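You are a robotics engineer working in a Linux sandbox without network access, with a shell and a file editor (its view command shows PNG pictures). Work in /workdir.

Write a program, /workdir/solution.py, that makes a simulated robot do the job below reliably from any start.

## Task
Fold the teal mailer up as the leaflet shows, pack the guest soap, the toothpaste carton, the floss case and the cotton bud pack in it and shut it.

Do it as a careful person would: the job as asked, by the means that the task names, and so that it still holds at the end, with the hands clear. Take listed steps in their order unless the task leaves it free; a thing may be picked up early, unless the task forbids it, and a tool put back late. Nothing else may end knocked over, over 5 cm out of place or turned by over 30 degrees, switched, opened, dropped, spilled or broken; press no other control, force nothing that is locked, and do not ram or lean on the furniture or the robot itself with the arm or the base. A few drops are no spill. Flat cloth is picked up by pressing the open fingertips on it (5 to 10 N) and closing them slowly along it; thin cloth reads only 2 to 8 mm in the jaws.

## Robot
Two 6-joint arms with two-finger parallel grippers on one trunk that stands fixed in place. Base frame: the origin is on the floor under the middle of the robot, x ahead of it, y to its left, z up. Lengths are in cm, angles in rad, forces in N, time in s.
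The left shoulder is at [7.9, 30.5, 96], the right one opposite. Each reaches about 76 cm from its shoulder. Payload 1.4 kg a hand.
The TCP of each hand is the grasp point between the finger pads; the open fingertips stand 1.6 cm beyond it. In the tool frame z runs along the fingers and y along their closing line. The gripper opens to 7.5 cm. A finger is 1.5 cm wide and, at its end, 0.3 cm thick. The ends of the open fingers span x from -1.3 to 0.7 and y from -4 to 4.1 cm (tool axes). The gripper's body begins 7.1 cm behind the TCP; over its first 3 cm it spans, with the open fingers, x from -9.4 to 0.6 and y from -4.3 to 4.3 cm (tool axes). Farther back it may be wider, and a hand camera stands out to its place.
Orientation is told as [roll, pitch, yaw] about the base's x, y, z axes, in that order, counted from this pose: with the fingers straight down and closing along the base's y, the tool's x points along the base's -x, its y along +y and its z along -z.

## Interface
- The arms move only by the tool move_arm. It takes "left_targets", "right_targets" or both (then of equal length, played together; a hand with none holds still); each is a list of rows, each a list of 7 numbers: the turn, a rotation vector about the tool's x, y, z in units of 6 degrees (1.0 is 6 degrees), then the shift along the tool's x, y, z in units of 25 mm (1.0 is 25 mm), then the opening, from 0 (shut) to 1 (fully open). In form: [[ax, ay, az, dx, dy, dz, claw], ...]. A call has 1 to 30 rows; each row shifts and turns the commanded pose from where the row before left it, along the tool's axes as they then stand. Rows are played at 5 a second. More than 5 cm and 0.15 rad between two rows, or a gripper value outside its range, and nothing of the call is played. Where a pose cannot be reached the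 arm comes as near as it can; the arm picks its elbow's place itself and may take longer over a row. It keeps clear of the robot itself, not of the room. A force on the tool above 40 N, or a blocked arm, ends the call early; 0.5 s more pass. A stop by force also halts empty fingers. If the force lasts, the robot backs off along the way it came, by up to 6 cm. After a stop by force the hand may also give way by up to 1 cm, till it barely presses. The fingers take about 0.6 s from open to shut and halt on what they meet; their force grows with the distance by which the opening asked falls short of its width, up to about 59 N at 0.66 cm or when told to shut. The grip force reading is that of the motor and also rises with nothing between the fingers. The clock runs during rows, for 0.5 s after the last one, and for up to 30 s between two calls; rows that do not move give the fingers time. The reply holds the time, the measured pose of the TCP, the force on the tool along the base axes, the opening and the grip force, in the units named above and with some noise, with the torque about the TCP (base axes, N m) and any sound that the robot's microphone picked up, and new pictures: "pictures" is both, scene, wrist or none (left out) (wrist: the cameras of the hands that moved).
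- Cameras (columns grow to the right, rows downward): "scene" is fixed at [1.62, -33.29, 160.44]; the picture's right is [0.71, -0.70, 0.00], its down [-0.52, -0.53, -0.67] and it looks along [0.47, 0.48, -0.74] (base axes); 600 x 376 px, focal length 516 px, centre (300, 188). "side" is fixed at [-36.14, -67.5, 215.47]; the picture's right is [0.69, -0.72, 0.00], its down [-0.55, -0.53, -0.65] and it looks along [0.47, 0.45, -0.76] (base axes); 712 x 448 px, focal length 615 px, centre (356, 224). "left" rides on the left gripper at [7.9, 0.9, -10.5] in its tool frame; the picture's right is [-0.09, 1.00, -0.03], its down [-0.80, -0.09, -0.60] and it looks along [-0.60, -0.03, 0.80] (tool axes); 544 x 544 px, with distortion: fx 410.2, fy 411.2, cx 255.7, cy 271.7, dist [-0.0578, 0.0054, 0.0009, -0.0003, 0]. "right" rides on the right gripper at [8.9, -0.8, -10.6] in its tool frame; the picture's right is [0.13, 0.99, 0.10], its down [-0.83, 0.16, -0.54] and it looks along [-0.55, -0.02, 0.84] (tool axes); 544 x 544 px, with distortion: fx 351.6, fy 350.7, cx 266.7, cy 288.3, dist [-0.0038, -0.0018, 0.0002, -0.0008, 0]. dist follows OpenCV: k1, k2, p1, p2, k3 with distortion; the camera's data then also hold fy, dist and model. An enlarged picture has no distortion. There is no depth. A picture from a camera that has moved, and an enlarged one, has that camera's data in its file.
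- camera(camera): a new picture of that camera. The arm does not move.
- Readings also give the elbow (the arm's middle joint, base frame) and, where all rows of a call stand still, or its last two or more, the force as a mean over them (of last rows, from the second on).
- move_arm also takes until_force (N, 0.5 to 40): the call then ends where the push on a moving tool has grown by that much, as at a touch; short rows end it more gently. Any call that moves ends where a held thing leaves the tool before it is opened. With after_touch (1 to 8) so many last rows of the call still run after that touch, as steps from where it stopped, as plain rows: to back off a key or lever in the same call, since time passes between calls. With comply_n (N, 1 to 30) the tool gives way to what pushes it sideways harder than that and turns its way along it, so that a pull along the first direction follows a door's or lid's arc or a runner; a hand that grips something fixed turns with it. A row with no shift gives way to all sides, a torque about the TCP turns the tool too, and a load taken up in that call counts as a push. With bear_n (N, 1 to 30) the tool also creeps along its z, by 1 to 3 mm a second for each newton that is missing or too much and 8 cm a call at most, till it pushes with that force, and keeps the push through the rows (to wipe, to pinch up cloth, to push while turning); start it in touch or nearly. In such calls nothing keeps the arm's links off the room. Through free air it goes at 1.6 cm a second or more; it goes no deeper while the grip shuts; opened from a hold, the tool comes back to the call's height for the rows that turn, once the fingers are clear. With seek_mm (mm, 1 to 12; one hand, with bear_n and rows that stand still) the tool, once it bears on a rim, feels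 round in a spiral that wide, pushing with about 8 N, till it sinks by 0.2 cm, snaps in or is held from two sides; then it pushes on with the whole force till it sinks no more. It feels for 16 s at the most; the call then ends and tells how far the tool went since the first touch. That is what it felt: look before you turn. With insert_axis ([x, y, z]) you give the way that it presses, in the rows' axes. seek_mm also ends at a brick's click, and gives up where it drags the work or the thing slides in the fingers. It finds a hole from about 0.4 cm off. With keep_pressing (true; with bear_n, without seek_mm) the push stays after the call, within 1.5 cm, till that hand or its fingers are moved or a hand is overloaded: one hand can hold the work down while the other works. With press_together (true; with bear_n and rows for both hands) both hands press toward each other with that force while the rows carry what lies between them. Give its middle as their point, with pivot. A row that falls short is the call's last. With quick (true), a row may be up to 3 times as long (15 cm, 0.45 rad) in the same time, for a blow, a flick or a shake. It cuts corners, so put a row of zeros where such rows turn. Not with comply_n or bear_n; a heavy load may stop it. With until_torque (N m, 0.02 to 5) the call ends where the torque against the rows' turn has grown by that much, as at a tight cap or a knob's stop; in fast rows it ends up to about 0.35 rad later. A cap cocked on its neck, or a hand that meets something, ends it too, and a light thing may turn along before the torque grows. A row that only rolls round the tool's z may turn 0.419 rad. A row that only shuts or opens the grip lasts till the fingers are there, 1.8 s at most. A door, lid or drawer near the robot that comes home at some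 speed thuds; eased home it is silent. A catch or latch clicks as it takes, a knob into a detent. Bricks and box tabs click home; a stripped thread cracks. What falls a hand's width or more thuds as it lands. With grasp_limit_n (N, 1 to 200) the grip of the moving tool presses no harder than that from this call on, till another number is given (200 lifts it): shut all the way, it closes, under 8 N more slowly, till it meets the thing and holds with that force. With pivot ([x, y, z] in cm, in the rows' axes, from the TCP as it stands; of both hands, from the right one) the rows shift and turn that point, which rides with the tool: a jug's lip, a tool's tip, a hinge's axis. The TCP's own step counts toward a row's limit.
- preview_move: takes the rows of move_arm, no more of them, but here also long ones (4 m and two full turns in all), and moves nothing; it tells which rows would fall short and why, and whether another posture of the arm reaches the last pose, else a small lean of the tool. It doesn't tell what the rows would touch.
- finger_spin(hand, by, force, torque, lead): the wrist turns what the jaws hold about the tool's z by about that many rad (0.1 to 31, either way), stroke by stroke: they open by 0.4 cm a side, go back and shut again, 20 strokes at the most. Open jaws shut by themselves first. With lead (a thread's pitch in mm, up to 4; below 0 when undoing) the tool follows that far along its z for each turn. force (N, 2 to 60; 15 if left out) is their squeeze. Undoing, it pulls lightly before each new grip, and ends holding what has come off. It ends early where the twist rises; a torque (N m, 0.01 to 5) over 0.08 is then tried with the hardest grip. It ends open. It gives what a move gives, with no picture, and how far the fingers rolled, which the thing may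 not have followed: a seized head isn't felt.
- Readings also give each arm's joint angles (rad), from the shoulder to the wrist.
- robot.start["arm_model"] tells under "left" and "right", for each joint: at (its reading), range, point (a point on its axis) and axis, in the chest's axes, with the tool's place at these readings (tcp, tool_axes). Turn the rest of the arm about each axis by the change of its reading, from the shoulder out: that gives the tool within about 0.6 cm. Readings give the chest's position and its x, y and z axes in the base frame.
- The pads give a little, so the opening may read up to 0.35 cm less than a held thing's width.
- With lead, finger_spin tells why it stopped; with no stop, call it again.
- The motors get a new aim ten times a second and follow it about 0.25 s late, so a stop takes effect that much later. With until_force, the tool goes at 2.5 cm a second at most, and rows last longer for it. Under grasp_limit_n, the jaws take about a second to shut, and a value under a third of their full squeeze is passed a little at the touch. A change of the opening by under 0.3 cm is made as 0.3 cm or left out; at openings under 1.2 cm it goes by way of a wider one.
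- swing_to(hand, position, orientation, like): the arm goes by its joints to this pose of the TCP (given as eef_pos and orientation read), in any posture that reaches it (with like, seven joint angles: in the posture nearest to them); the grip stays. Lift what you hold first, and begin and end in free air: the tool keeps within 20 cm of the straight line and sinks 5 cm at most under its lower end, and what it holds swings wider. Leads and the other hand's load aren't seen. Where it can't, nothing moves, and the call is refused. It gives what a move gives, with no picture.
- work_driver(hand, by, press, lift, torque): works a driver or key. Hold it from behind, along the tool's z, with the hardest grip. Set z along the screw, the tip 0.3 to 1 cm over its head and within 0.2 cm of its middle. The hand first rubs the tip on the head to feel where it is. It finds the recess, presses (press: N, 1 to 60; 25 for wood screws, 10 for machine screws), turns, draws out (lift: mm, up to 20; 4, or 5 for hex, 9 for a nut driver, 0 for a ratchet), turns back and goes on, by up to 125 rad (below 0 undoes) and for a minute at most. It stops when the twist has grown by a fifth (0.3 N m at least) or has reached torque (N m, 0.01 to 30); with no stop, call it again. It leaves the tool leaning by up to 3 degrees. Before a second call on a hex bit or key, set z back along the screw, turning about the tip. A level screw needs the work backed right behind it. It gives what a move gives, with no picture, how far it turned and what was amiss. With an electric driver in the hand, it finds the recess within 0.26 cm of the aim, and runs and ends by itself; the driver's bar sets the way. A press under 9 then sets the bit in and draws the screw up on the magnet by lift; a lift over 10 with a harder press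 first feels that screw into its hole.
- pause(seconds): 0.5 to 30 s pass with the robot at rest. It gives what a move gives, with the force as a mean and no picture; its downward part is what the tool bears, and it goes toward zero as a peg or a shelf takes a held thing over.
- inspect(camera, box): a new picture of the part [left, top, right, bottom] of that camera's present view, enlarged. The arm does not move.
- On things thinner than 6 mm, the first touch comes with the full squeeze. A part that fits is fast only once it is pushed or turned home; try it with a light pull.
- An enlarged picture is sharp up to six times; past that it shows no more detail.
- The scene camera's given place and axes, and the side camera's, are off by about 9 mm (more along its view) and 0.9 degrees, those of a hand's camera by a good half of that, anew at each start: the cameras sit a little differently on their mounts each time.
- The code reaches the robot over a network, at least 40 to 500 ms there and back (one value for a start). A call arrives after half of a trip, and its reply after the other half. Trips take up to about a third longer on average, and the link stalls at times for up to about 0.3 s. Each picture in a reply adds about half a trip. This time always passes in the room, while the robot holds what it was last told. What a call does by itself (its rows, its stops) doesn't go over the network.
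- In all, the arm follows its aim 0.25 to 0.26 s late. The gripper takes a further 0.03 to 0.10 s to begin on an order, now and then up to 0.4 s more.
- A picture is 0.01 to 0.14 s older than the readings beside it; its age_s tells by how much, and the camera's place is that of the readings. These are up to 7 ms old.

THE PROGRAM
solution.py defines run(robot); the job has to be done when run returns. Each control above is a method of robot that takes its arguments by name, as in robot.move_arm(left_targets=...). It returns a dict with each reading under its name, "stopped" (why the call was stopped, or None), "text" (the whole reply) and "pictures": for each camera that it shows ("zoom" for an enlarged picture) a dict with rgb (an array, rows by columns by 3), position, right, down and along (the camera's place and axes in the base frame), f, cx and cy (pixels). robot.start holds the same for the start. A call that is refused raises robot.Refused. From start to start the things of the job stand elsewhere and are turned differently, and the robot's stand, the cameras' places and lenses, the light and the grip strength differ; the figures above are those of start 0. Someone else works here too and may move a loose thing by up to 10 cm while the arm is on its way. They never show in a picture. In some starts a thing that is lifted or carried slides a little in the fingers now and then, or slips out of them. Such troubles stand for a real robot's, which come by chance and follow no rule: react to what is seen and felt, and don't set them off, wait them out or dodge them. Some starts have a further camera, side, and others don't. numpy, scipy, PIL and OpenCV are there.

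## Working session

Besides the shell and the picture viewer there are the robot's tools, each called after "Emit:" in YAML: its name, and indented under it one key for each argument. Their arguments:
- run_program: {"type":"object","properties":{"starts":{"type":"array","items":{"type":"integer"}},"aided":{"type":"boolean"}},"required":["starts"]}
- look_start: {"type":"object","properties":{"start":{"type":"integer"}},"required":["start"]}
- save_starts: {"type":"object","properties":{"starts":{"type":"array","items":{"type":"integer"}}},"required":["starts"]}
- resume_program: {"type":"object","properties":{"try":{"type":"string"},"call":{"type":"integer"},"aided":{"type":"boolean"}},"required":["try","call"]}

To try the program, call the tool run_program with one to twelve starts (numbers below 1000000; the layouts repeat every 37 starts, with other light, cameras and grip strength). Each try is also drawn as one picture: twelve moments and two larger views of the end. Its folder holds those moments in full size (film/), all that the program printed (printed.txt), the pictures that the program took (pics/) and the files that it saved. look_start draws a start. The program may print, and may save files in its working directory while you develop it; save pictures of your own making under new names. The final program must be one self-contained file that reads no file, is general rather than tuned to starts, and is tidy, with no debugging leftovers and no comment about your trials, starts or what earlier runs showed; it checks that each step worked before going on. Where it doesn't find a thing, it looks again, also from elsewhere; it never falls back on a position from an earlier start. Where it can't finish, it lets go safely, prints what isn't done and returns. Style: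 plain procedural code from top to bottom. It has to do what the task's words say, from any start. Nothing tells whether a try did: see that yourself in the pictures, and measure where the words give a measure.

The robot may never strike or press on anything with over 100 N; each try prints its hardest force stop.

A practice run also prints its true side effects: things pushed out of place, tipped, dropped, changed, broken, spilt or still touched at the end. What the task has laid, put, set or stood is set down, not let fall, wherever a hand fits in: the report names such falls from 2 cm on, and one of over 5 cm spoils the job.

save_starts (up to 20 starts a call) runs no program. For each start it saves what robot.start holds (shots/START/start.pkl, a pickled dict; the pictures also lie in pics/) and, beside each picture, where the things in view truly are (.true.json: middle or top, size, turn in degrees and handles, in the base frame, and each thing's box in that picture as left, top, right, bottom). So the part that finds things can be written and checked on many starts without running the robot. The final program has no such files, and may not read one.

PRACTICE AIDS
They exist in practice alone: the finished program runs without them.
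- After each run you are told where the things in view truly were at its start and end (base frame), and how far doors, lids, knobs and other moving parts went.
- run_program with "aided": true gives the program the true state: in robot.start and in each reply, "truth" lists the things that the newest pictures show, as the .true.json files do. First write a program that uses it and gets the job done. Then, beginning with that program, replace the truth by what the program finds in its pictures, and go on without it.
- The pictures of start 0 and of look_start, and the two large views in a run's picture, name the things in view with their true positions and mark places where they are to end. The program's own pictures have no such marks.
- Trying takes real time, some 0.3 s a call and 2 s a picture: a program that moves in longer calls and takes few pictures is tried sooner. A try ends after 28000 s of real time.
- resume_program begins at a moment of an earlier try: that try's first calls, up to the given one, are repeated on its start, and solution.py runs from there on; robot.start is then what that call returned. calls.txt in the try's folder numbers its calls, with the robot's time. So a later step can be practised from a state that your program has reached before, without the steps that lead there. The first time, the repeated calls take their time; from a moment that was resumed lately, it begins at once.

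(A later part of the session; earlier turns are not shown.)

```bash
cd /workdir && cat src/10_geom.py src/20_arm.py src/30_move.py src/40_see.py
```

```text
import math
import re
from contextlib import suppress
from functools import partial
from types import SimpleNamespace

import cv2
import numpy as np
from scipy.ndimage import map_coordinates
from scipy.optimize import least_squares
from scipy.spatial.transform import Rotation

HANDS = ("left", "right")
UP = np.array([0.0, 0.0, 1.0])
S = SimpleNamespace()  # all that the program knows about the robot and the job


class Failed(Exception):
    """A step could not be done."""


# ---------------------------------------------------------------- geometry

def unit(v):
    v = np.asarray(v, float)
    return v / (np.linalg.norm(v) + 1e-12)


def cross(a, b):
    return np.array([a[1] * b[2] - a[2] * b[1], a[2] * b[0] - a[0] * b[2], a[0] * b[1] - a[1] * b[0]])


def rot(v):
    """Rotation matrix of a rotation vector."""
    a = math.sqrt(v[0] * v[0] + v[1] * v[1] + v[2] * v[2])
    if a < 1e-12:
        return np.eye(3)
    x, y, z, c, s = v[0] / a, v[1] / a, v[2] / a, math.cos(a), math.sin(a)
    t = 1 - c
    return np.array([[c + x * x * t, x * y * t - z * s, x * z * t + y * s],
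                     [x * y * t + z * s, c + y * y * t, y * z * t - x * s],
                     [x * z * t - y * s, y * z * t + x * s, c + z * z * t]])


def turn(axis, degrees):
    return rot(unit(axis) * math.radians(degrees))


def rotvec(R):
    v = np.array([R[2, 1] - R[1, 2], R[0, 2] - R[2, 0], R[1, 0] - R[0, 1]]) / 2
    s, c = math.sqrt(v @ v), (R[0, 0] + R[1, 1] + R[2, 2] - 1) / 2
    if c < -0.9:
        return Rotation.from_matrix(R).as_rotvec()
    return v * (math.atan2(s, c) / s) if s > 1e-9 else v


def pose(R=None, p=(0, 0, 0)):
    T = np.eye(4)
    if R is not None:
        T[:3, :3] = R
    T[:3, 3] = p
    return T


def inv(T):
    return pose(T[:3, :3].T, -T[:3, :3].T @ T[:3, 3])


def apply(T, X):
    return np.asarray(X, float) @ T[:3, :3].T + T[:3, 3]


def nudge(x):
    """Pose of a shift x[:3] and a rotation vector x[3:]."""
    return pose(rot(x[3:6]), x[:3])


def offset(T):
    return np.concatenate([T[:3, 3], rotvec(T[:3, :3])])


def shifted(T, d):
    return pose(T[:3, :3], T[:3, 3] + np.asarray(d, float))


def blend(A, B, t):
    return pose(A[:3, :3] @ rot(t * rotvec(A[:3, :3].T @ B[:3, :3])), A[:3, 3] + t * (B[:3, 3] - A[:3, 3]))


def upright(x, y, z, yaw):
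    return pose(turn(UP, yaw), (x, y, z))


def yaw_of(T):
    return math.degrees(math.atan2(T[1, 0], T[0, 0]))


def wrap(degrees):
    return (degrees + 180) % 360 - 180


def heading(degrees):
    return np.array([math.cos(math.radians(degrees)), math.sin(math.radians(degrees)), 0.0])


def bearing_of(v):
    return math.degrees(math.atan2(v[1], v[0]))


def orthonormal(R):
    u, _, vt = np.linalg.svd(R)
    return u @ vt


# ---------------------------------------------------------------- arm model

JOINTS = [0, 1, 3, 4, 5, 6]
TOOL_DOWN = np.diag([-1.0, 1.0, -1.0])
TIP = np.array([-0.08, 0.0, 1.6])  # middle of the shut fingers' end, tool frame
STIFFNESS = np.array([80.0, 80.0, 80.0, 10.0, 10.0, 10.0])  # of the joints, N m a radian
LINK_MASSES = (1.5, 1.0, 0.45, 0.4, 0.7)
# Errors of an arm: its mount (6), its joints' zeros (6), their sag under load (4), its camera's seat (6).
ERROR_MEAN = np.r_[np.zeros(12), np.radians([0.04, 0.04, 0.2, 0.1]), np.zeros(6)]
ERROR_SPREAD = np.r_[1.5, 1.0, 1.0, np.radians([0.5, 0.6, 0.3, 0.7, 0.8, 0.8, 3.5, 2.0, 2.5, 0.04, 0.06, 0.15, 0.2]),
                     0.4, 0.4, 0.8, np.radians([0.4, 0.4, 0.4])]


def new_arm(start, hand):
    model = start["arm_model"][hand]
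    chest = pose(orthonormal(np.array(start["chest axes"]).T), start["chest position"])
    arm = SimpleNamespace(
        at=np.array(model["at"])[JOINTS], limits=np.array(model["range"])[JOINTS],
        points=apply(chest, np.array(model["point"])[JOINTS]),
        axes=np.array([unit(chest[:3, :3] @ a) for a in np.array(model["axis"])[JOINTS]]),
        tool=chest @ pose(orthonormal(np.array(model["tool_axes"]).T), model["tcp"]),
        error=ERROR_MEAN.copy(), aim=read_pose(start, hand), grip=min(1.0, start[hand + "_gripper_width"] / 7.5),
        side=1 if hand == "left" else -1, views=[], tips=None, lens=None, seat=None)
    arm.aim_joints = np.array(start[hand + "_joint angles"])[JOINTS]
    return arm


def read_pose(reply, hand):
    return pose(Rotation.from_euler("xyz", reply[hand + "_orientation"]).as_matrix() @ TOOL_DOWN, reply[hand + "_eef_pos"])


def chain(arm, q):
    """Tool pose, joint axes and joint places at the joint angles q."""
    R, p, axes, points = np.eye(3), np.zeros(3), [], []
    for axis, point, angle in zip(arm.axes, arm.points, q - arm.at):
        axes.append(R @ axis)
        points.append(R @ point + p)
        R = R @ rot(axis * angle)
        p = points[-1] - R @ point
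    return pose(R, p) @ arm.tool, np.array(axes), np.array(points)


def gravity_load(arm, q):
    T, axes, points = chain(arm, q)
    centres = [(points[1] + points[2]) / 2, (points[2] + points[3]) / 2, points[4], points[5], apply(T, (-4.4, 0, -9))]
    load = np.zeros(4)
    for j in range(1, 5):
        lever = sum(m * (c - points[j]) for m, c in zip(LINK_MASSES[j - 1:], centres[j - 1:]))
        load[j - 1] = 0.0981 * (axes[j][1] * lever[0] - axes[j][0] * lever[1])
    return load


def mount(arm, error):
    return pose(p=arm.points[0]) @ nudge(error[:6]) @ pose(p=-arm.points[0])


def joint_slip(error, load):
    return error[6:12] + np.r_[0, error[12:16] * load, 0]


def true_pose(arm, q, error=None, load=None):
    """Where the tool really is when the motors read q."""
    error = arm.error if error is None else error
    load = gravity_load(arm, q) if load is None else load
    return mount(arm, error) @ chain(arm, q + joint_slip(error, load))[0]


def solve_chain(arm, target, q, rounds=40):
    """Joint angles for a tool pose of the ideal arm, and what is left of the distance."""
    weight, miss = np.array([1, 1, 1, 20, 20, 20.0]), 1e9
    for _ in range(rounds):
        T, axes, points = chain(arm, q)
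        e = np.concatenate([target[:3, 3] - T[:3, 3], rotvec(target[:3, :3] @ T[:3, :3].T)]) * weight
        before, miss = miss, math.sqrt(e @ e)
        if miss < 2e-3 or abs(before - miss) < 1e-4:
            break
        J = np.vstack([np.cross(axes, T[:3, 3] - points).T, axes.T]) * weight[:, None]
        step = np.linalg.solve(J.T @ J + 0.3 * np.eye(6), J.T @ e)
        q = np.clip(q + step * min(1, 0.4 / (np.abs(step).max() + 1e-9)), arm.limits[:, 0] - 0.15, arm.limits[:, 1] + 0.15)
    return q, miss


def solve(arm, target, q):
    """Motor angles that bring the tool truly to the target, and their room to the joints' ends (below 0: out of reach)."""
    real, miss = solve_chain(arm, inv(mount(arm, arm.error)) @ target, q + arm.error[6:12])
    q = real - joint_slip(arm.error, gravity_load(arm, real))
    room = min((q - arm.limits[:, 0]).min(), (arm.limits[:, 1] - q).min(), q[2] - 0.42)
    return q, room if miss < 0.02 else min(room, 0) - miss


def bearing_on(hand, target, force, point=TIP):
    """The pose to aim at so that a point of the tool, held up at the target, pushes with a force."""
    arm = S.arm[hand]
    q = solve(arm, target, arm.aim_joints)[0]
    T, axes, points = chain(arm, q)
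    return true_pose(arm, q + np.cross(axes, apply(T, point) - points) @ np.asarray(force, float) / 100 / STIFFNESS)


def motor_angles(hand):
    """The joints' readings, sharpened by the steadier reading of the tool's pose."""
    return solve_chain(S.arm[hand], read_pose(S.reply, hand), np.array(S.reply[hand + "_joint angles"])[JOINTS])[0]


def where(hand):
    return true_pose(S.arm[hand], motor_angles(hand))


def aimed(hand):
    return true_pose(S.arm[hand], S.arm[hand].aim_joints)


def width(hand):
    return S.reply[hand + "_gripper_width"]


# ---------------------------------------------------------------- motion

def call(name, **arguments):
    reply = getattr(S.robot, name)(**arguments)
    if "left_eef_pos" in reply:
        S.reply, S.balls = reply, {}
    S.clicks += str(reply.get("heard")).count("click")
    return reply


def aim_at(hand, q):
    """Note where a hand is now aimed, and give the step to there in the units of a row."""
    arm = S.arm[hand]
    step = offset(inv(arm.aim) @ chain(arm, q)[0])
    arm.aim, arm.aim_joints = chain(arm, q)[0], q
    return [*map(float, step[3:] / math.radians(6)), *map(float, step[:3] / 2.5)]


def play(tracks, **options):
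    """Play lists of (motor angles, opening), one for each moving hand."""
    while any(tracks.values()):
        count, rows = min(30, max(len(track) for track in tracks.values())), {}
        whole = {hand: [(arm.aim_joints, arm.grip)] + tracks.get(hand, []) for hand, arm in S.arm.items()}
        for hand in tracks:
            part = (whole[hand] + whole[hand][-1:] * count)[1:count + 1]
            rows[hand + "_targets"] = [aim_at(hand, q) + [float(grip)] for q, grip in part]
            S.arm[hand].grip = part[-1][1]
        reply = call("move_arm", pictures="none", **rows, **options)
        trouble = reply["stopped"] or next((str(reply[key]) for key in reply if "reach" in key), None)
        if not trouble:
            tracks = {hand: track[count:] for hand, track in tracks.items()}
            continue
        row = re.search(r"row (\d+)", trouble)
        done, S.adrift = int(row[1]) if row else count, set(HANDS)
        for hand, track in whole.items():
            aim_at(hand, motor_angles(hand) if reply["stopped"] else track[:done][-1][0])
        if S.held or "left the tool" not in trouble:
            raise Failed("a move was cut short: " + trouble)
        # A panel that slides out from between the fingers stops the call, too; the move goes on.
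        rest = {hand: track[done + 1:] or track[-1:] for hand, track in whole.items()}
        tracks = {hand: [(q, track[0][1]) for q in joint_track(S.arm[hand], S.arm[hand].aim_joints, track[0][0], 1.0)] + track[1:]
                  for hand, track in rest.items()}


def steps_between(A, B, pace):
    d = offset(inv(A) @ B)
    return max(1, math.ceil(max(np.linalg.norm(d[:3]) / pace, np.linalg.norm(d[3:]) / min(0.11, 0.09 * pace)) - 1e-6))


def follow(paths, pace=2.5, grips=None, rest=0, **options):
    """Move the hands through lists of true tool poses at pace cm a row. grips holds an opening, or one for each pose."""
    grips = grips or {}
    tracks = {hand: [] for hand in paths}
    last = {hand: (aimed(hand), S.arm[hand].aim_joints) for hand in paths}
    for k in range(max(len(path) for path in paths.values())):
        goals = {hand: path[min(k, len(path) - 1)] for hand, path in paths.items()}
        count = max(steps_between(last[hand][0], goal, pace) for hand, goal in goals.items())
        for hand, goal in goals.items():
            begin, q = last[hand]
            openings = np.atleast_1d(grips.get(hand, S.arm[hand].grip))
            for i in range(count):
                q, room = solve(S.arm[hand], blend(begin, goal, (i + 1) / count), q)
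                if room < 0:
                    raise Failed(f"the {hand} hand cannot reach {np.round(goal[:3, 3], 1)}")
                tracks[hand].append((q, np.interp(k - 1 + (i + 1) / count, range(len(openings)), openings)))
            last[hand] = goal, q
    play({hand: track + track[-1:] * rest for hand, track in tracks.items()}, **options)


def go(hand, *path, grip=None, **options):
    follow({hand: path}, grips=None if grip is None else {hand: grip}, **options)


def settle(hand, target, close=0.2, rounds=2):
    """Shift a hand's aim until its fingertips are where a pose has them."""
    for _ in range(rounds):
        miss = apply(target, TIP) - apply(where(hand), TIP)
        if np.linalg.norm(miss) > close:
            go(hand, shifted(aimed(hand), miss * min(0.9, 1.2 / np.linalg.norm(miss))), pace=0.6, rest=1)


def lead(hand, target, opening):
    """Bring the fingertips slowly to a pose under a load that is not known."""
    go(hand, aimed(hand), shifted(target, apply(aimed(hand), TIP) - apply(where(hand), TIP)), grip=(S.arm[hand].grip, opening), pace=0.5, rest=1)
    settle(hand, target)


def set_grip(hand, opening, **options):
    play({hand: [(S.arm[hand].aim_joints, opening)] * 2}, **options)


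def joint_track(arm, begin, end, pace=3.0):
    """Motor angles on the straight way through joint space, in steps that a row can take."""
    count = 1
    while True:
        track = [begin + (end - begin) * i / count for i in range(count + 1)]
        poses = [chain(arm, q)[0] for q in track]
        need = max(steps_between(a, b, pace) for a, b in zip(poses, poses[1:]))
        if need == 1:
            return track[1:]
        count = count * need if count == 1 else count + max(1, count // 6)


def swing(goals, grips=None, rest=0):
    """Move the hands through joint space to motor angles."""
    play({hand: [(q, (grips or {}).get(hand, S.arm[hand].grip))
                 for q in joint_track(S.arm[hand], S.arm[hand].aim_joints, goal) + [goal] * rest]
          for hand, goal in goals.items()})


def renew_aim(hand):
    """Tell the robot a hand's aim outright: rows are steps, and a move that was cut short leaves their sum in doubt."""
    arm = S.arm[hand]
    call("swing_to", hand=hand, position=arm.aim[:3, 3].tolist(), like=np.insert(arm.aim_joints, 2, 0).tolist(),
         orientation=Rotation.from_matrix(arm.aim[:3, :3] @ TOOL_DOWN).as_euler("xyz").tolist())
    S.adrift.discard(hand)


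def posture(hand, target):
    """Motor angles for a true tool pose, found from a plain posture, and their room."""
    arm = S.arm[hand]
    bearing = math.atan2(target[1, 3] - arm.points[0][1], target[0, 3] - arm.points[0][0])
    roll = math.radians(wrap(math.degrees(math.atan2(-target[0, 1], target[1, 1]) - bearing)))
    return solve(arm, target, np.array([-arm.side * bearing, 0.6, 1.5, 0.8, 1.57, arm.side * roll]))


def placed(R, place, point=TIP):
    return pose(R, np.asarray(place, float) - R @ point)


def tool(tip, facing, lean=0.0, toward=0.0, point=TIP):
    """Tool pose with a point of it at tip. Upright, its camera would look toward the heading facing;
    the fingers then lean by some degrees so that they point toward another heading."""
    return placed(turn(cross(heading(toward), UP), lean) @ turn(UP, facing) @ TOOL_DOWN, tip, point)


def from_shoulder(hand, place):
    """Level distance and bearing of a place from a hand's shoulder."""
    way = place - S.arm[hand].points[0]
    return math.hypot(way[0], way[1]), bearing_of(way)


# ---------------------------------------------------------------- cameras

def camera_pose(picture):
    return pose(orthonormal(np.array([picture["right"], picture["down"], picture["along"]]).T), picture["position"])


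def project(lens, camera, X):
    c = (np.asarray(X, float) - camera[:3, 3]) @ camera[:3, :3]
    z = np.maximum(c[..., 2], 0.5)
    x, y = c[..., 0] / z, c[..., 1] / z
    if lens.get("dist") is not None:
        k1, k2, p1, p2, k3 = lens["dist"]
        r2 = np.minimum(x * x + y * y, 2.0)
        d = 1 + r2 * (k1 + r2 * (k2 + r2 * k3))
        x, y = x * d + 2 * p1 * x * y + p2 * (r2 + 2 * x * x), y * d + p1 * (r2 + 2 * y * y) + 2 * p2 * x * y
    return np.stack([lens["f"] * x + lens["cx"] - 0.5, lens.get("fy", lens["f"]) * y + lens["cy"] - 0.5], -1)


def hand_hulls(opening):
    """Corner points of the convex pieces of a gripper, in its tool frame."""
    cuts = [(1.6, -0.7, 0.22), (-1.0, -3.1, 0.65), (-3.5, -5.5, 1.55), (-5.3, -9.4, 2.3), (-6.6, -9.4, 2.3)]
    hulls = [[(x, s * (opening / 2 + y), z) for z, back, thick in pair for x in (back, 0.6) for y in (0, thick)]
             for s in (1, -1) for pair in zip(cuts, cuts[1:])]
    hulls.append([(x, y, z) for x in (-9.4, 0.7) for y in (-4.4, 4.4) for z in (-6.2, -9.5)])
    return [np.array(hull, float) for hull in hulls]


def cover(lens, camera, hulls, grow):
    """Mask of what some convex pieces cover in a picture."""
    mask = np.zeros(lens["rgb"].shape[:2], np.uint8)
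    for hull in hulls:
        if ((hull - camera[:3, 3]) @ camera[:3, 2]).max() > 1:
            cv2.fillConvexPoly(mask, cv2.convexHull(np.clip(project(lens, camera, hull), -9999, 9999).astype(np.int32)), 1)
    return cv2.dilate(mask, np.ones((2 * grow + 1, 2 * grow + 1), np.uint8)) > 0


def smooth(rgb, sigma):
    return cv2.GaussianBlur(rgb.astype(np.float32), (0, 0), sigma)


def teal_mask(rgb):
    r, g, b = cv2.split(smooth(rgb, 1.0))
    return (g - r > 0.17 * (g + r) + 2) & (b < 1.35 * g) & (b > 0.6 * g)


def sample(image, uv, outside=0.0):
    return map_coordinates(image, [uv[..., 1], uv[..., 0]], order=1, cval=outside, prefilter=False)


def find_steps(image, uv, normals, reach):
    """Places near uv where the image falls most steeply along the normals, and by how much."""
    t = np.arange(-reach - 1, reach + 1.01, 0.5)
    values = sample(image, uv[:, None] + t[None, :, None] * normals[:, None], np.nan)
    fall, t = np.nan_to_num(values[:, :-4] - values[:, 4:]), t[2:-2]
    best = np.argmax(fall * (1 - 0.3 * (t / reach) ** 2), 1)
    i, k = np.clip(best, 1, len(t) - 2), np.arange(len(uv))
    a, b, c = fall[k, i - 1], fall[k, i], fall[k, i + 1]
    shift = t[i] + 0.25 * np.clip((a - c) / np.minimum(a - 2 * b + c, -1e-6), -2, 2)
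    return uv + shift[:, None] * normals, np.where(best == i, b, 0)


def edge_normals(lens, camera, X, along, outward):
    uv = project(lens, camera, X)
    tangent = project(lens, camera, X + 0.05 * along) - uv
    normals = np.c_[tangent[:, 1], -tangent[:, 0]] / (np.linalg.norm(tangent, axis=1)[:, None] + 1e-9)
    return uv, normals * np.sign(np.sum(normals * (project(lens, camera, X + 0.05 * outward) - uv), 1))[:, None]


def hidden(mask, uv):
    return sample(mask.astype(np.float32), uv, 1.0) > 0.01
```

```bash
cd /workdir && cat src/50_model.py src/64_track.py src/70_touch.py
```

```text
# ---------------------------------------------------------------- the mailer
# Its frame lies in the middle of the floor panel: x to its right, y to its back, z up.

HALF = 0.15  # half the board's thickness


def mirrored(points):
    return points + [(-x, y) for x, y in points[::-1]]


def cut_panels():
    """For each panel: its parent, a point of its crease, the way it extends from there, and its outline when flat."""
    panels = {
        "floor": (None, (0, 0), (0, 1), mirrored([(10.33, -5.9), (10.33, 5.9)])),
        "front": ("floor", (0, -5.9), (0, -1), mirrored([(0.55, -11.05), (0.95, -11.45), (1.1, -12.0), (10.12, -12.0), (10.12, -5.9)])),
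        "back": ("floor", (0, 5.9), (0, 1), mirrored([(10.12, 5.9), (10.12, 12.0)])),
        "lid": ("back", (0, 12.0), (0, 1), mirrored([(9.34, 12.0), (9.34, 23.53)])),
        "flap": ("lid", (0, 23.45), (0, 1), mirrored([(8.82, 23.45), (8.82, 26.8), (8.65, 27.64), (8.18, 28.36), (7.46, 28.83), (6.62, 29.0)]))}
    ear = [(9.98, 6.23), (15.17, 6.23), (15.59, 6.64), (15.59, 10.24), (13.1, 11.62), (9.98, 11.85)]
    wing = [(9.2, 12.28), (9.95, 12.38), (11.0, 12.86), (12.0, 13.68), (12.85, 14.65), (13.7, 15.85), (14.49, 17.17), (14.49, 21.0), (9.2, 22.9)]
    for side, s in (("right ", 1), ("left ", -1)):
        for name, parent, crease, outline in (
                ("front ear", "front", 9.98, [(x, -y) for x, y in ear]), ("back ear", "back", 9.98, ear),
                ("outer", "floor", 10.33, [(10.33, -6.04), (16.58, -6.04), (16.58, 6.04), (10.33, 6.04)]),
                ("rim", side + "outer", 16.42, [(16.42, -5.66), (17.1, -5.64), (17.1, 5.64), (16.42, 5.66)]),
                ("inner", side + "rim", 17.1, [(17.1, -5.64), (23.16, -5.34), (23.16, 5.34), (17.1, 5.64)]),
                ("wing", "lid", 9.2, wing)):
            panels[side + name] = (parent, (s * crease, 0), (s, 0), [(s * x, y) for x, y in outline])
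    return {name: SimpleNamespace(parent=parent, crease=np.array([*crease, 0.0]), way=np.array([*way, 0.0]), outline=np.array(outline, float))
            for name, (parent, crease, way, outline) in panels.items()}


PANELS = cut_panels()


def panel_poses(box, angles):
    """For each panel, the pose that takes its flat coordinates to the base frame."""
    poses = {}
    for name, panel in PANELS.items():
        R = turn(cross(panel.way, UP), angles.get(name, 0.0))
        poses[name] = poses[panel.parent] @ pose(R, panel.crease - R @ panel.crease) if panel.parent else box
    return poses


def border(outline, gap=0.5):
    """Points along an outline, with the outward direction at each."""
    sign = np.sign(np.sum(outline[:, 0] * np.roll(outline[:, 1], -1) - outline[:, 1] * np.roll(outline[:, 0], -1)))
    points, normals = [], []
    for a, b in zip(outline, np.roll(outline, -1, 0)):
        count = max(1, int(np.linalg.norm(b - a) / gap))
        points += [(*(a + (i + 0.5) / count * (b - a)), 0.0) for i in range(count)]
        normals += [sign * unit([b[1] - a[1], a[0] - b[0], 0])] * count
    return np.array(points), np.array(normals)


def within(outline, point):
    return cv2.pointPolygonTest(outline.astype(np.float32), (float(point[0]), float(point[1])), False) >= 0


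def is_tab(point):
    return abs(point[0]) > 23 and abs(abs(point[1]) - 3.1) < 1.4


def blank_border():
    points, normals = map(np.concatenate, zip(*[border(panel.outline) for panel in PANELS.values()]))
    free = np.array([not any(within(panel.outline, p) for panel in PANELS.values()) for p in points + 0.6 * normals])
    tab = np.array([is_tab(p) for p in points])
    return points[free & ~tab] + HALF * UP, normals[free & ~tab]


BLANK, BLANK_OUT = blank_border()


# ---------------------------------------------------------------- seeing how the mailer stands and is folded

def descendants(name):
    return [name] + [d for child, panel in PANELS.items() if panel.parent == name for d in descendants(child)]


def panel_edges():
    """Points on all cut edges and creases, and a raster of the flat blank that tells each place's panel."""
    rows, raster = [], np.full((480, 430), 255, np.uint8)
    for k, (name, panel) in enumerate(PANELS.items()):
        cv2.fillPoly(raster, [np.round((panel.outline + (24, 13)) * 10).astype(np.int32)[:, ::-1]], k)
        for p, n in zip(*border(panel.outline)):
            if not is_tab(p) and not any(o.parent == name and within(o.outline, p + 0.4 * n) for o in PANELS.values()):
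                rows.append((p, n, k, panel.parent is not None and n @ panel.way < -0.99))
    points, out, panel, crease = map(np.array, zip(*rows))
    moves = {name: np.isin(panel, [list(PANELS).index(d) for d in descendants(name)]) for name in PANELS}
    return SimpleNamespace(points=points, out=out, panel=panel, crease=crease, moves=moves, raster=raster)


EDGES = panel_edges()


def edges_in(view, box, angles, chosen=EDGES.moves["floor"]):
    """Those of some edge points that a view should show: their places, pixels, outward normals and weights."""
    poses, eye = np.array(list(panel_poses(box, angles).values())), view.camera[:3, 3]
    bent = np.abs([angles[name] for name in PANELS])[EDGES.panel] > 35
    index = np.flatnonzero(chosen & (bent | ~EDGES.crease))
    T = poses[EDGES.panel[index]]
    X = np.einsum("nij,nj->ni", T[:, :3, :3], EDGES.points[index]) + T[:, :3, 3]
    out = np.einsum("nij,nj->ni", T[:, :3, :3], EDGES.out[index])
    facing = np.sum((eye - X) * T[:, :3, 2], 1) / np.linalg.norm(eye - X, axis=1)
    X = X + HALF * np.sign(facing)[:, None] * (T[:, :3, 2] - EDGES.crease[index, None] * out)
    near, far = ((Y - poses[:, None, :3, 3]) @ poses[:, :3, :3] for Y in (X - 0.1 * out, eye))
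    share = near[..., 2:] / (near[..., 2:] - far[..., 2:] + 1e-9)
    cell = np.clip((near + share * (far - near))[..., :2] * 10 + (240, 130), 0, (479, 429)).astype(int)
    covered = ((share[..., 0] > 0) & (share[..., 0] < 1) & (EDGES.raster[cell[..., 0], cell[..., 1]] == np.arange(len(poses))[:, None])).any(0)
    uv, normals = edge_normals(view.lens, view.camera, X, np.cross(T[:, :3, 2], out), out)
    k = ~covered & (np.abs(facing) > 0.08) & ((X - eye) @ view.camera[:3, 2] > 4) & (sample(view.blocked, uv, 1.0) == 0)
    weight = np.minimum(1, np.abs(facing) / 0.3) * np.where(EDGES.crease[index], 0.5, 1)
    return SimpleNamespace(index=index[k], places=X[k], uv=uv[k], normals=normals[k], weight=weight[k])


def edge_evidence(view, edges, reach):
    """For each edge point, how far outward the best end of a teal face lies within some pixels, and how clear it is."""
    t = np.arange(-reach - 2.5, reach + 2.6)
    uv = edges.uv[:, None] + t[None, :, None] * edges.normals[:, None]
    teal, light, free = sample(view.teal, uv), sample(view.light, uv), sample(view.blocked, uv, 1.0) == 0
    steps = (np.maximum(0, teal[:, :-3] - teal[:, 3:]) / 0.3 + np.abs(light[:, :-3] - light[:, 3:]) / 0.2) * teal[:, :-3] * free[:, 3:]
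    t, k = t[:-3] + 1.5, np.arange(len(uv))
    i = 1 + np.argmax((steps * (1 - 0.45 * (t / reach) ** 2))[:, 1:-1], 1)
    a, b, c = steps[k, i - 1], steps[k, i], steps[k, i + 1]
    return t[i] + np.clip(0.5 * (a - c) / np.minimum(a - 2 * b + c, -1e-6), -1, 1), np.tanh(b * b), teal[:, 0] + ~free[:, 0]


def agreement(views, box, angles, chosen, reach):
    """How well some edges agree with the views, and how many of their points these show."""
    score = count = 0.0
    for view in views:
        edges = edges_in(view, box, angles, chosen)
        shift, clear, teal = edge_evidence(view, edges, reach)
        score += edges.weight @ (clear * (1 - 0.5 * (shift / reach) ** 2) - 0.3 - 0.7 * (teal < 0.3))
        count += edges.weight.sum()
    return score, count


def panel_hulls(box):
    return [apply(T, np.pad(PANELS[name].outline, ((0, 0), (0, 1)))) for name, T in panel_poses(box, S.angles).items()]


def search_place(views, distance, degrees):
    """The pose within some distance and turn at which the mailer's silhouette fits the teal in the views best."""
    steps = np.arange(-distance, distance + 0.1, 1.0)
    shifts, best = np.array([(a, b, 0) for a in steps for b in steps]), (-np.inf, None)
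    votes = [cv2.GaussianBlur((2 * view.teal - 1) * (1 - view.blocked), (0, 0), 4) for view in views]
    for yaw in np.linspace(-degrees, degrees, 1 + 2 * math.ceil(degrees / 4)):
        box, scores = S.box @ pose(turn(UP, yaw)), -0.2 * np.linalg.norm(shifts, axis=1)
        hulls = panel_hulls(box)
        for view, vote in zip(views, votes):
            edges = edges_in(SimpleNamespace(lens=view.lens, camera=view.camera, blocked=0 * vote), box, S.angles)
            k = np.flatnonzero(~hidden(cover(view.lens, view.camera, hulls, 0), edges.uv + 10 * edges.normals))[::2]
            uv = project(view.lens, view.camera, edges.places[k] + shifts[:, None])
            scores = scores + (sample(vote, uv - 8 * edges.normals[k]) - sample(vote, uv + 8 * edges.normals[k])).sum(1)
        best = max(best, (scores.max(), shifted(box, shifts[scores.argmax()])), key=lambda b: b[0])
    return best[1]


def search_angle(views, box, angles, name, spread):
    """The angle of a hinge that the views agree with best, given how far it may be from the expected one."""
    chosen = EDGES.moves[name] & ~EDGES.moves["lid"] if name == "back" else EDGES.moves[name]
    step = 3 if name == "lid" or "outer" in name else 5
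    trials = [a for a in S.angles[name] + step * np.arange(-60, 61) if -45 < a < 175 and abs(a - S.angles[name]) <= 2.5 * spread]
    return max(trials, key=lambda a: agreement(views, box, angles | {name: a}, chosen, 6)[0] - 4 * abs((a - S.angles[name]) / spread) ** 1.5)


def refine(views, box, angles, spreads, reaches):
    """Fit the mailer's pose, its hinges and small corrections of the cameras to the edges in the views."""
    names = list(PANELS)[1:]
    prior = np.concatenate([[2.0, 2.0, 6.0], [spreads[name] for name in names]] + [view.doubt for view in views]) ** -2.0
    total = np.zeros(len(prior))
    for reach in reaches:
        information, pull, poses = np.diag(prior), -prior * total, panel_poses(box, angles)
        for v, view in enumerate(views):
            edges = edges_in(view, box, angles)
            shift, clear, _ = edge_evidence(view, edges, reach)
            X, J = edges.places, np.zeros((len(shift), len(prior)))
            slope = np.array([np.sum((project(view.lens, view.camera, X + d) - edges.uv) * edges.normals, 1) for d in 0.01 * np.eye(3)]).T / 0.01
            J[:, :2], J[:, 2] = slope[:, :2], np.radians(np.cross(X - box[:3, 3], slope)[:, 2])
            for j, name in enumerate(names):
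                centre, axis = apply(poses[name], PANELS[name].crease), poses[name][:3, :3] @ cross(PANELS[name].way, UP)
                J[:, 3 + j] = np.radians(np.cross(X - centre, slope) @ axis) * EDGES.moves[name][edges.index]
            J[:, 19 + 6 * v:25 + 6 * v] = -np.c_[slope, np.cross(X - view.camera[:3, 3], slope)]
            weight = 0.1 * edges.weight * clear / (1 + (2.5 * shift / reach) ** 2)
            information, pull = information + J.T @ (J * weight[:, None]), pull + J.T @ (weight * shift)
        step = np.linalg.solve(information, pull)
        total += step
        box = upright(box[0, 3] + step[0], box[1, 3] + step[1], box[2, 3], yaw_of(box) + step[2])
        angles = angles | {name: angles[name] + d for name, d in zip(names, step[3:])}
        for view, d in zip(views, step[19:].reshape(-1, 6)):
            view.camera = pose(rot(d[3:]) @ view.camera[:3, :3], view.camera[:3, 3] + d[:3])
    return box, angles


def fit_mailer(views, box, folded):
    """The pose and the angles found from a guess of the pose, and how well they agree with the views."""
    views = [SimpleNamespace(**vars(view)) for view in views]
    spreads = {name: 40.0 if name in folded else 8.0 if name in S.loose else 0.7 for name in PANELS}
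    angles = dict(S.angles)
    for reaches in ((12, 9, 6), (6, 4, 3, 3)):
        for name in PANELS:
            if spreads[name] > 1:
                angles[name] = search_angle(views, box, angles, name, spreads[name])
        box, angles = refine(views, box, angles, spreads, reaches)
    score, count = agreement(views, box, angles, EDGES.moves["floor"], 3)
    return score / (count + 20), box, angles


def interpret(views, folded, moved):
    fits = [fit_mailer(views, search_place(views, moved, 3 * moved) if moved else S.box, folded)]
    if fits[0][0] < 0.3:
        fits.append(fit_mailer(views, search_place(views, 12, 40), folded))
    return max(fits, key=lambda fit: fit[0])


def sight(name, wanted):
    """How much a camera would see of the mailer, above all of some panels."""
    lens, camera = camera_of(name)
    edges = edges_in(SimpleNamespace(lens=lens, camera=camera, blocked=robot_mask(name, lens, camera).astype(np.float32)), S.box, S.angles)
    return 0.1 * edges.weight.sum() + sum(min(30, edges.weight @ EDGES.moves[panel][edges.index]) for panel in wanted)


def mailer_view(name, margin=0.0):
    """A view of the mailer, with how far its camera may be from where it is reckoned to be."""
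    corners = np.vstack(panel_hulls(S.box))
    centre = (corners.min(0) + corners.max(0)) / 2
    view = take_view(name, centre, np.linalg.norm(corners - centre, axis=1).max() + 2 + margin)
    view.doubt = np.repeat([0.12, 0.005] if name in HANDS else [0.3, 0.002], 3)
    return view


def is_pinning(hand):
    return S.pin is not None and S.pin.hand == hand


def stand_over(hand, target, distance):
    """Bring a free hand to where its camera sees a place; tell whether there was such a pose."""
    for facing, lean in ((0, None), (0, 20), (30, 15), (-30, 15), (0, 40), (70, 0), (-70, 0)):
        T = vantage(hand, target, distance, facing * S.arm[hand].side, lean)
        if fits(hand, T, 1.0, ROOMY):
            travel(hand, posture(hand, T)[0], rest=2)
            return True
    return False


def look(folded=None, moved=0, by=()):
    """See how the mailer stands and is folded. folded holds the expected angles of the hinges last worked on,
    moved tells how far it may have slid, and the hands named in by go to where they see it well."""
    folded = folded or {}
    S.angles |= folded
    S.loose |= set(folded)
    wanted = list(folded) or ["floor"]
    centre = np.mean([hull.mean(0) for name, hull in zip(PANELS, panel_hulls(S.box)) if name in ("floor", "back", *wanted[:2])], 0)
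    by = [hand for hand in by if stand_over(hand, centre, 40)]
    sights = {name: sight(name, wanted) + 25 * (name in by) for name in usable_cameras() if not is_pinning(name)}
    order = sorted(sights, key=sights.get, reverse=True)
    views = [mailer_view(name, moved) for name in order[:3] if sights[name] >= 0.4 * sights[order[0]]]
    fit = interpret(views, folded, moved)
    for hand in HANDS:
        if fit[0] < 0.25 and hand not in by and not is_pinning(hand) and not S.held and stand_over(hand, centre, 45):
            views.append(mailer_view(hand))
            fit = interpret(views, folded, moved)
    if fit[0] < 0.15:
        raise Failed("the mailer is not seen as it should be")
    S.box, S.angles = fit[1:]


# ---------------------------------------------------------------- working on the mailer with a fingertip

CREASE_MOMENT = 1.0  # N cm that a centimetre of crease resists with


def at(x, y, z):
    """The point at x, y of the mailer's frame and z above the table."""
    return apply(S.box, (x, y, z - HALF))


def stance(side, facing, lean=0.0, toward=0.0):
    """A tool's axes, with the headings counted in the mailer's frame; mirrored for side -1."""
    return S.box[:3, :3] @ tool((0, 0, 0), 90 + side * (facing - 90), lean, 90 + side * (toward - 90))[:3, :3]


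def flat_on(hand, place, push, lean):
    """A tool's axes with the flat of its fingers toward a push, leaning into it."""
    toward = bearing_of(push)
    return tool(place, toward + 90 * np.sign(wrap(bearing_of(place - S.arm[hand].points[0]) - toward)), lean, toward)[:3, :3]


def tip_of(hand, point=TIP):
    return apply(where(hand), point)


def hinge_of(name, along=0.0, **angles):
    """A place on a panel's crease and the directions about it, with some hinges at other angles than now."""
    panel = PANELS[name]
    parent, axis = panel_poses(S.box, S.angles | angles)[panel.parent], np.abs(cross(UP, panel.way))
    return SimpleNamespace(centre=apply(parent, panel.crease + along * axis), flat=parent[:3, :3] @ panel.way, normal=parent[:3, 2],
                           length=((panel.outline - panel.crease[:2]) @ panel.way[:2]).max(),
                           moment=CREASE_MOMENT * np.ptp(panel.outline @ axis[:2]))


def outward(hinge, angle):
    return math.cos(math.radians(angle)) * hinge.flat + math.sin(math.radians(angle)) * hinge.normal


def spot(hinge, angle, radius, inside=-0.35):
    return hinge.centre + radius * outward(hinge, angle) + inside * outward(hinge, angle + 90)


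def polar(hinge, place):
    a, b = (place - hinge.centre) @ hinge.flat, (place - hinge.centre) @ hinge.normal
    return math.hypot(a, b), (math.degrees(math.atan2(b, a)) + 90) % 360 - 90


def swung(hinge, angle):
    return pose(p=hinge.centre) @ pose(turn(cross(hinge.flat, hinge.normal), angle)) @ pose(p=-hinge.centre)


def sprung(angle):
    """The angle at which a crease comes to rest after it was folded so far."""
    return max(0.0, 0.58 * (angle - 13))


def span(begin, end, step=12.0):
    return np.linspace(begin, end, 1 + max(1, math.ceil(abs(end - begin) / step)))[1:]


def pin(hand, axes, place, force):
    """Hold the mailer down with shut fingertips, in a stance and at a place in its frame."""
    for _ in range(3):
        if is_pinning(hand) and np.linalg.norm((tip_of(hand) - at(*place))[:2]) < 2.5:
            return
        unpin()
        park(other(hand))
        T = placed(stance(*axes), at(*place))
        reach(hand, shifted(T, UP), 0.0)
        go(hand, T, bearing_on(hand, T, -force * UP), pace=0.8)
        S.pin = SimpleNamespace(hand=hand, pose=T, force=force)
        look()


def braced(push):
    """The aim of the pinning hand that takes its share of a sideways push."""
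    return bearing_on(S.pin.hand, S.pin.pose, -S.pin.force * UP - 0.5 * push * (1, 1, 0))


def unpin():
    if S.pin:
        hand, force, T, S.pin = S.pin.hand, S.pin.force, where(S.pin.hand), None
        if force:
            go(hand, bearing_on(hand, T, -0.6 * force * UP), bearing_on(hand, T, -4 * UP), shifted(T, 1.5 * UP), pace=3.5)
            withdraw(hand, 5)
        else:
            let_go(hand, 0.35)


def prise(hand, hinge, length, push, top, creases=1):
    """Press a pad against a flat panel's edge, lift it by friction and turn it on to the angle top; tell how far it came."""
    R = flat_on(hand, spot(hinge, 0, length), -hinge.flat, 11)
    pad = np.array([TIP[0], 2.3 * np.sign(R[:, 1] @ hinge.flat), TIP[2]])

    def aim(place, force):
        return bearing_on(hand, placed(R, place, pad), force, pad)

    edge = spot(hinge, 0, length, -HALF)
    reach(hand, placed(R, edge + 1.3 * hinge.flat + UP, pad), 0.6, 3)
    go(hand, aim(edge + 1.3 * hinge.flat, -3 * UP), aim(edge, -3 * UP - 3 * hinge.flat), pace=0.4, rest=1)
    length = min(length + 0.3, polar(hinge, tip_of(hand, pad))[0])
    follow({hand: [aim(spot(hinge, 0, length, -HALF), -3 * UP - push * hinge.flat)], S.pin.hand: [braced(-push * hinge.flat)]}, pace=0.6)
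    angle, extra, held = 0.0, 0.0, True
    for _ in range(30):
        step = 4 if angle < 20 else 7
        lift = hinge.moment / length * np.interp(angle / creases, (0, 13, 25), (0.6, 1.35, 1.1))
        press = min(push, 3 + lift / math.tan(math.radians(max(1, angle - 12))))
        go(hand, aim(spot(hinge, angle + step, length, 0), (lift + extra) * outward(hinge, angle + 90) - press * outward(hinge, angle + step / 2)), pace=0.06 * step)
        before, (radius, angle) = angle, polar(hinge, tip_of(hand, pad))
        held = radius > 0.9 * length - 0.6
        extra += np.clip(0.15 * (step - 0.5 - (angle - before)), -0.8, 0.6) * 6 / length
        if angle > top or not held:
            break
    lowered = [aim(spot(hinge, a, length, 0), -outward(hinge, a)) for a in span(angle, 0.4 * angle)] if held else []
    follow({hand: lowered + [placed(R, spot(hinge, 0.4 * angle, length, 0) + 1.5 * hinge.flat + UP, pad)],
            S.pin.hand: [braced(0 * UP)]}, pace=0.8)
    withdraw(hand, 3)
    return angle if held else before


def pushing(hand, hinge, R, angle, radius, share, inside=-0.35, steep=0.0):
    """The aim of a fingertip that bears on a panel's outer face with a share of what its crease resists with."""
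    place = spot(hinge, angle, radius, inside)
    r, a = polar(hinge, place)
    return bearing_on(hand, placed(R, place), share * hinge.moment / r * (outward(hinge, a + 90) - steep * outward(hinge, a)))


def pushed_angle(hand, hinge, inside=-0.35):
    radius, angle = polar(hinge, tip_of(hand))
    return angle - math.degrees(math.asin(np.clip(inside / radius, -1, 1)))


def slip_under(hand, hinge, R, angle, length):
    """Slide the shut fingertips under a panel's raised edge."""
    height = max(0.0, (length - 2) * math.sin(math.radians(angle)) - 1.0)
    edge, down = length * math.cos(math.radians(angle)), 2.5 * (height == 0) * UP
    reach(hand, placed(R, spot(hinge, 0, edge + 1.4, height + 1)), 0.0, 2)
    go(hand, *[bearing_on(hand, placed(R, spot(hinge, 0, r, height)), -down) for r in (edge + 1.4, edge - 1.6)], pace=0.5)


def press_on(hand, hinge, R, goal, radius, share, most, seconds):
    """Bear harder on a panel until it has come to an angle, and keep it there while the crease sets."""
    for _ in range(24):
        now = pushed_angle(hand, hinge)
        if seconds <= 0 or polar(hinge, tip_of(hand))[0] < 0.6 * radius:
            break
        if now > goal + 1.5 or now < goal - 1.5 and share < most:
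            share = min(most, share + np.sign(goal - now) * np.clip(0.06 * abs(goal - now), 0.25, 0.6))
            go(hand, pushing(hand, hinge, R, np.clip(now, goal - 12, goal), radius, share, steep=0.25), pace=0.7, rest=1)
        if now > goal - 1.5 or share >= most:
            call("pause", seconds=2)
            seconds -= 2.5
```

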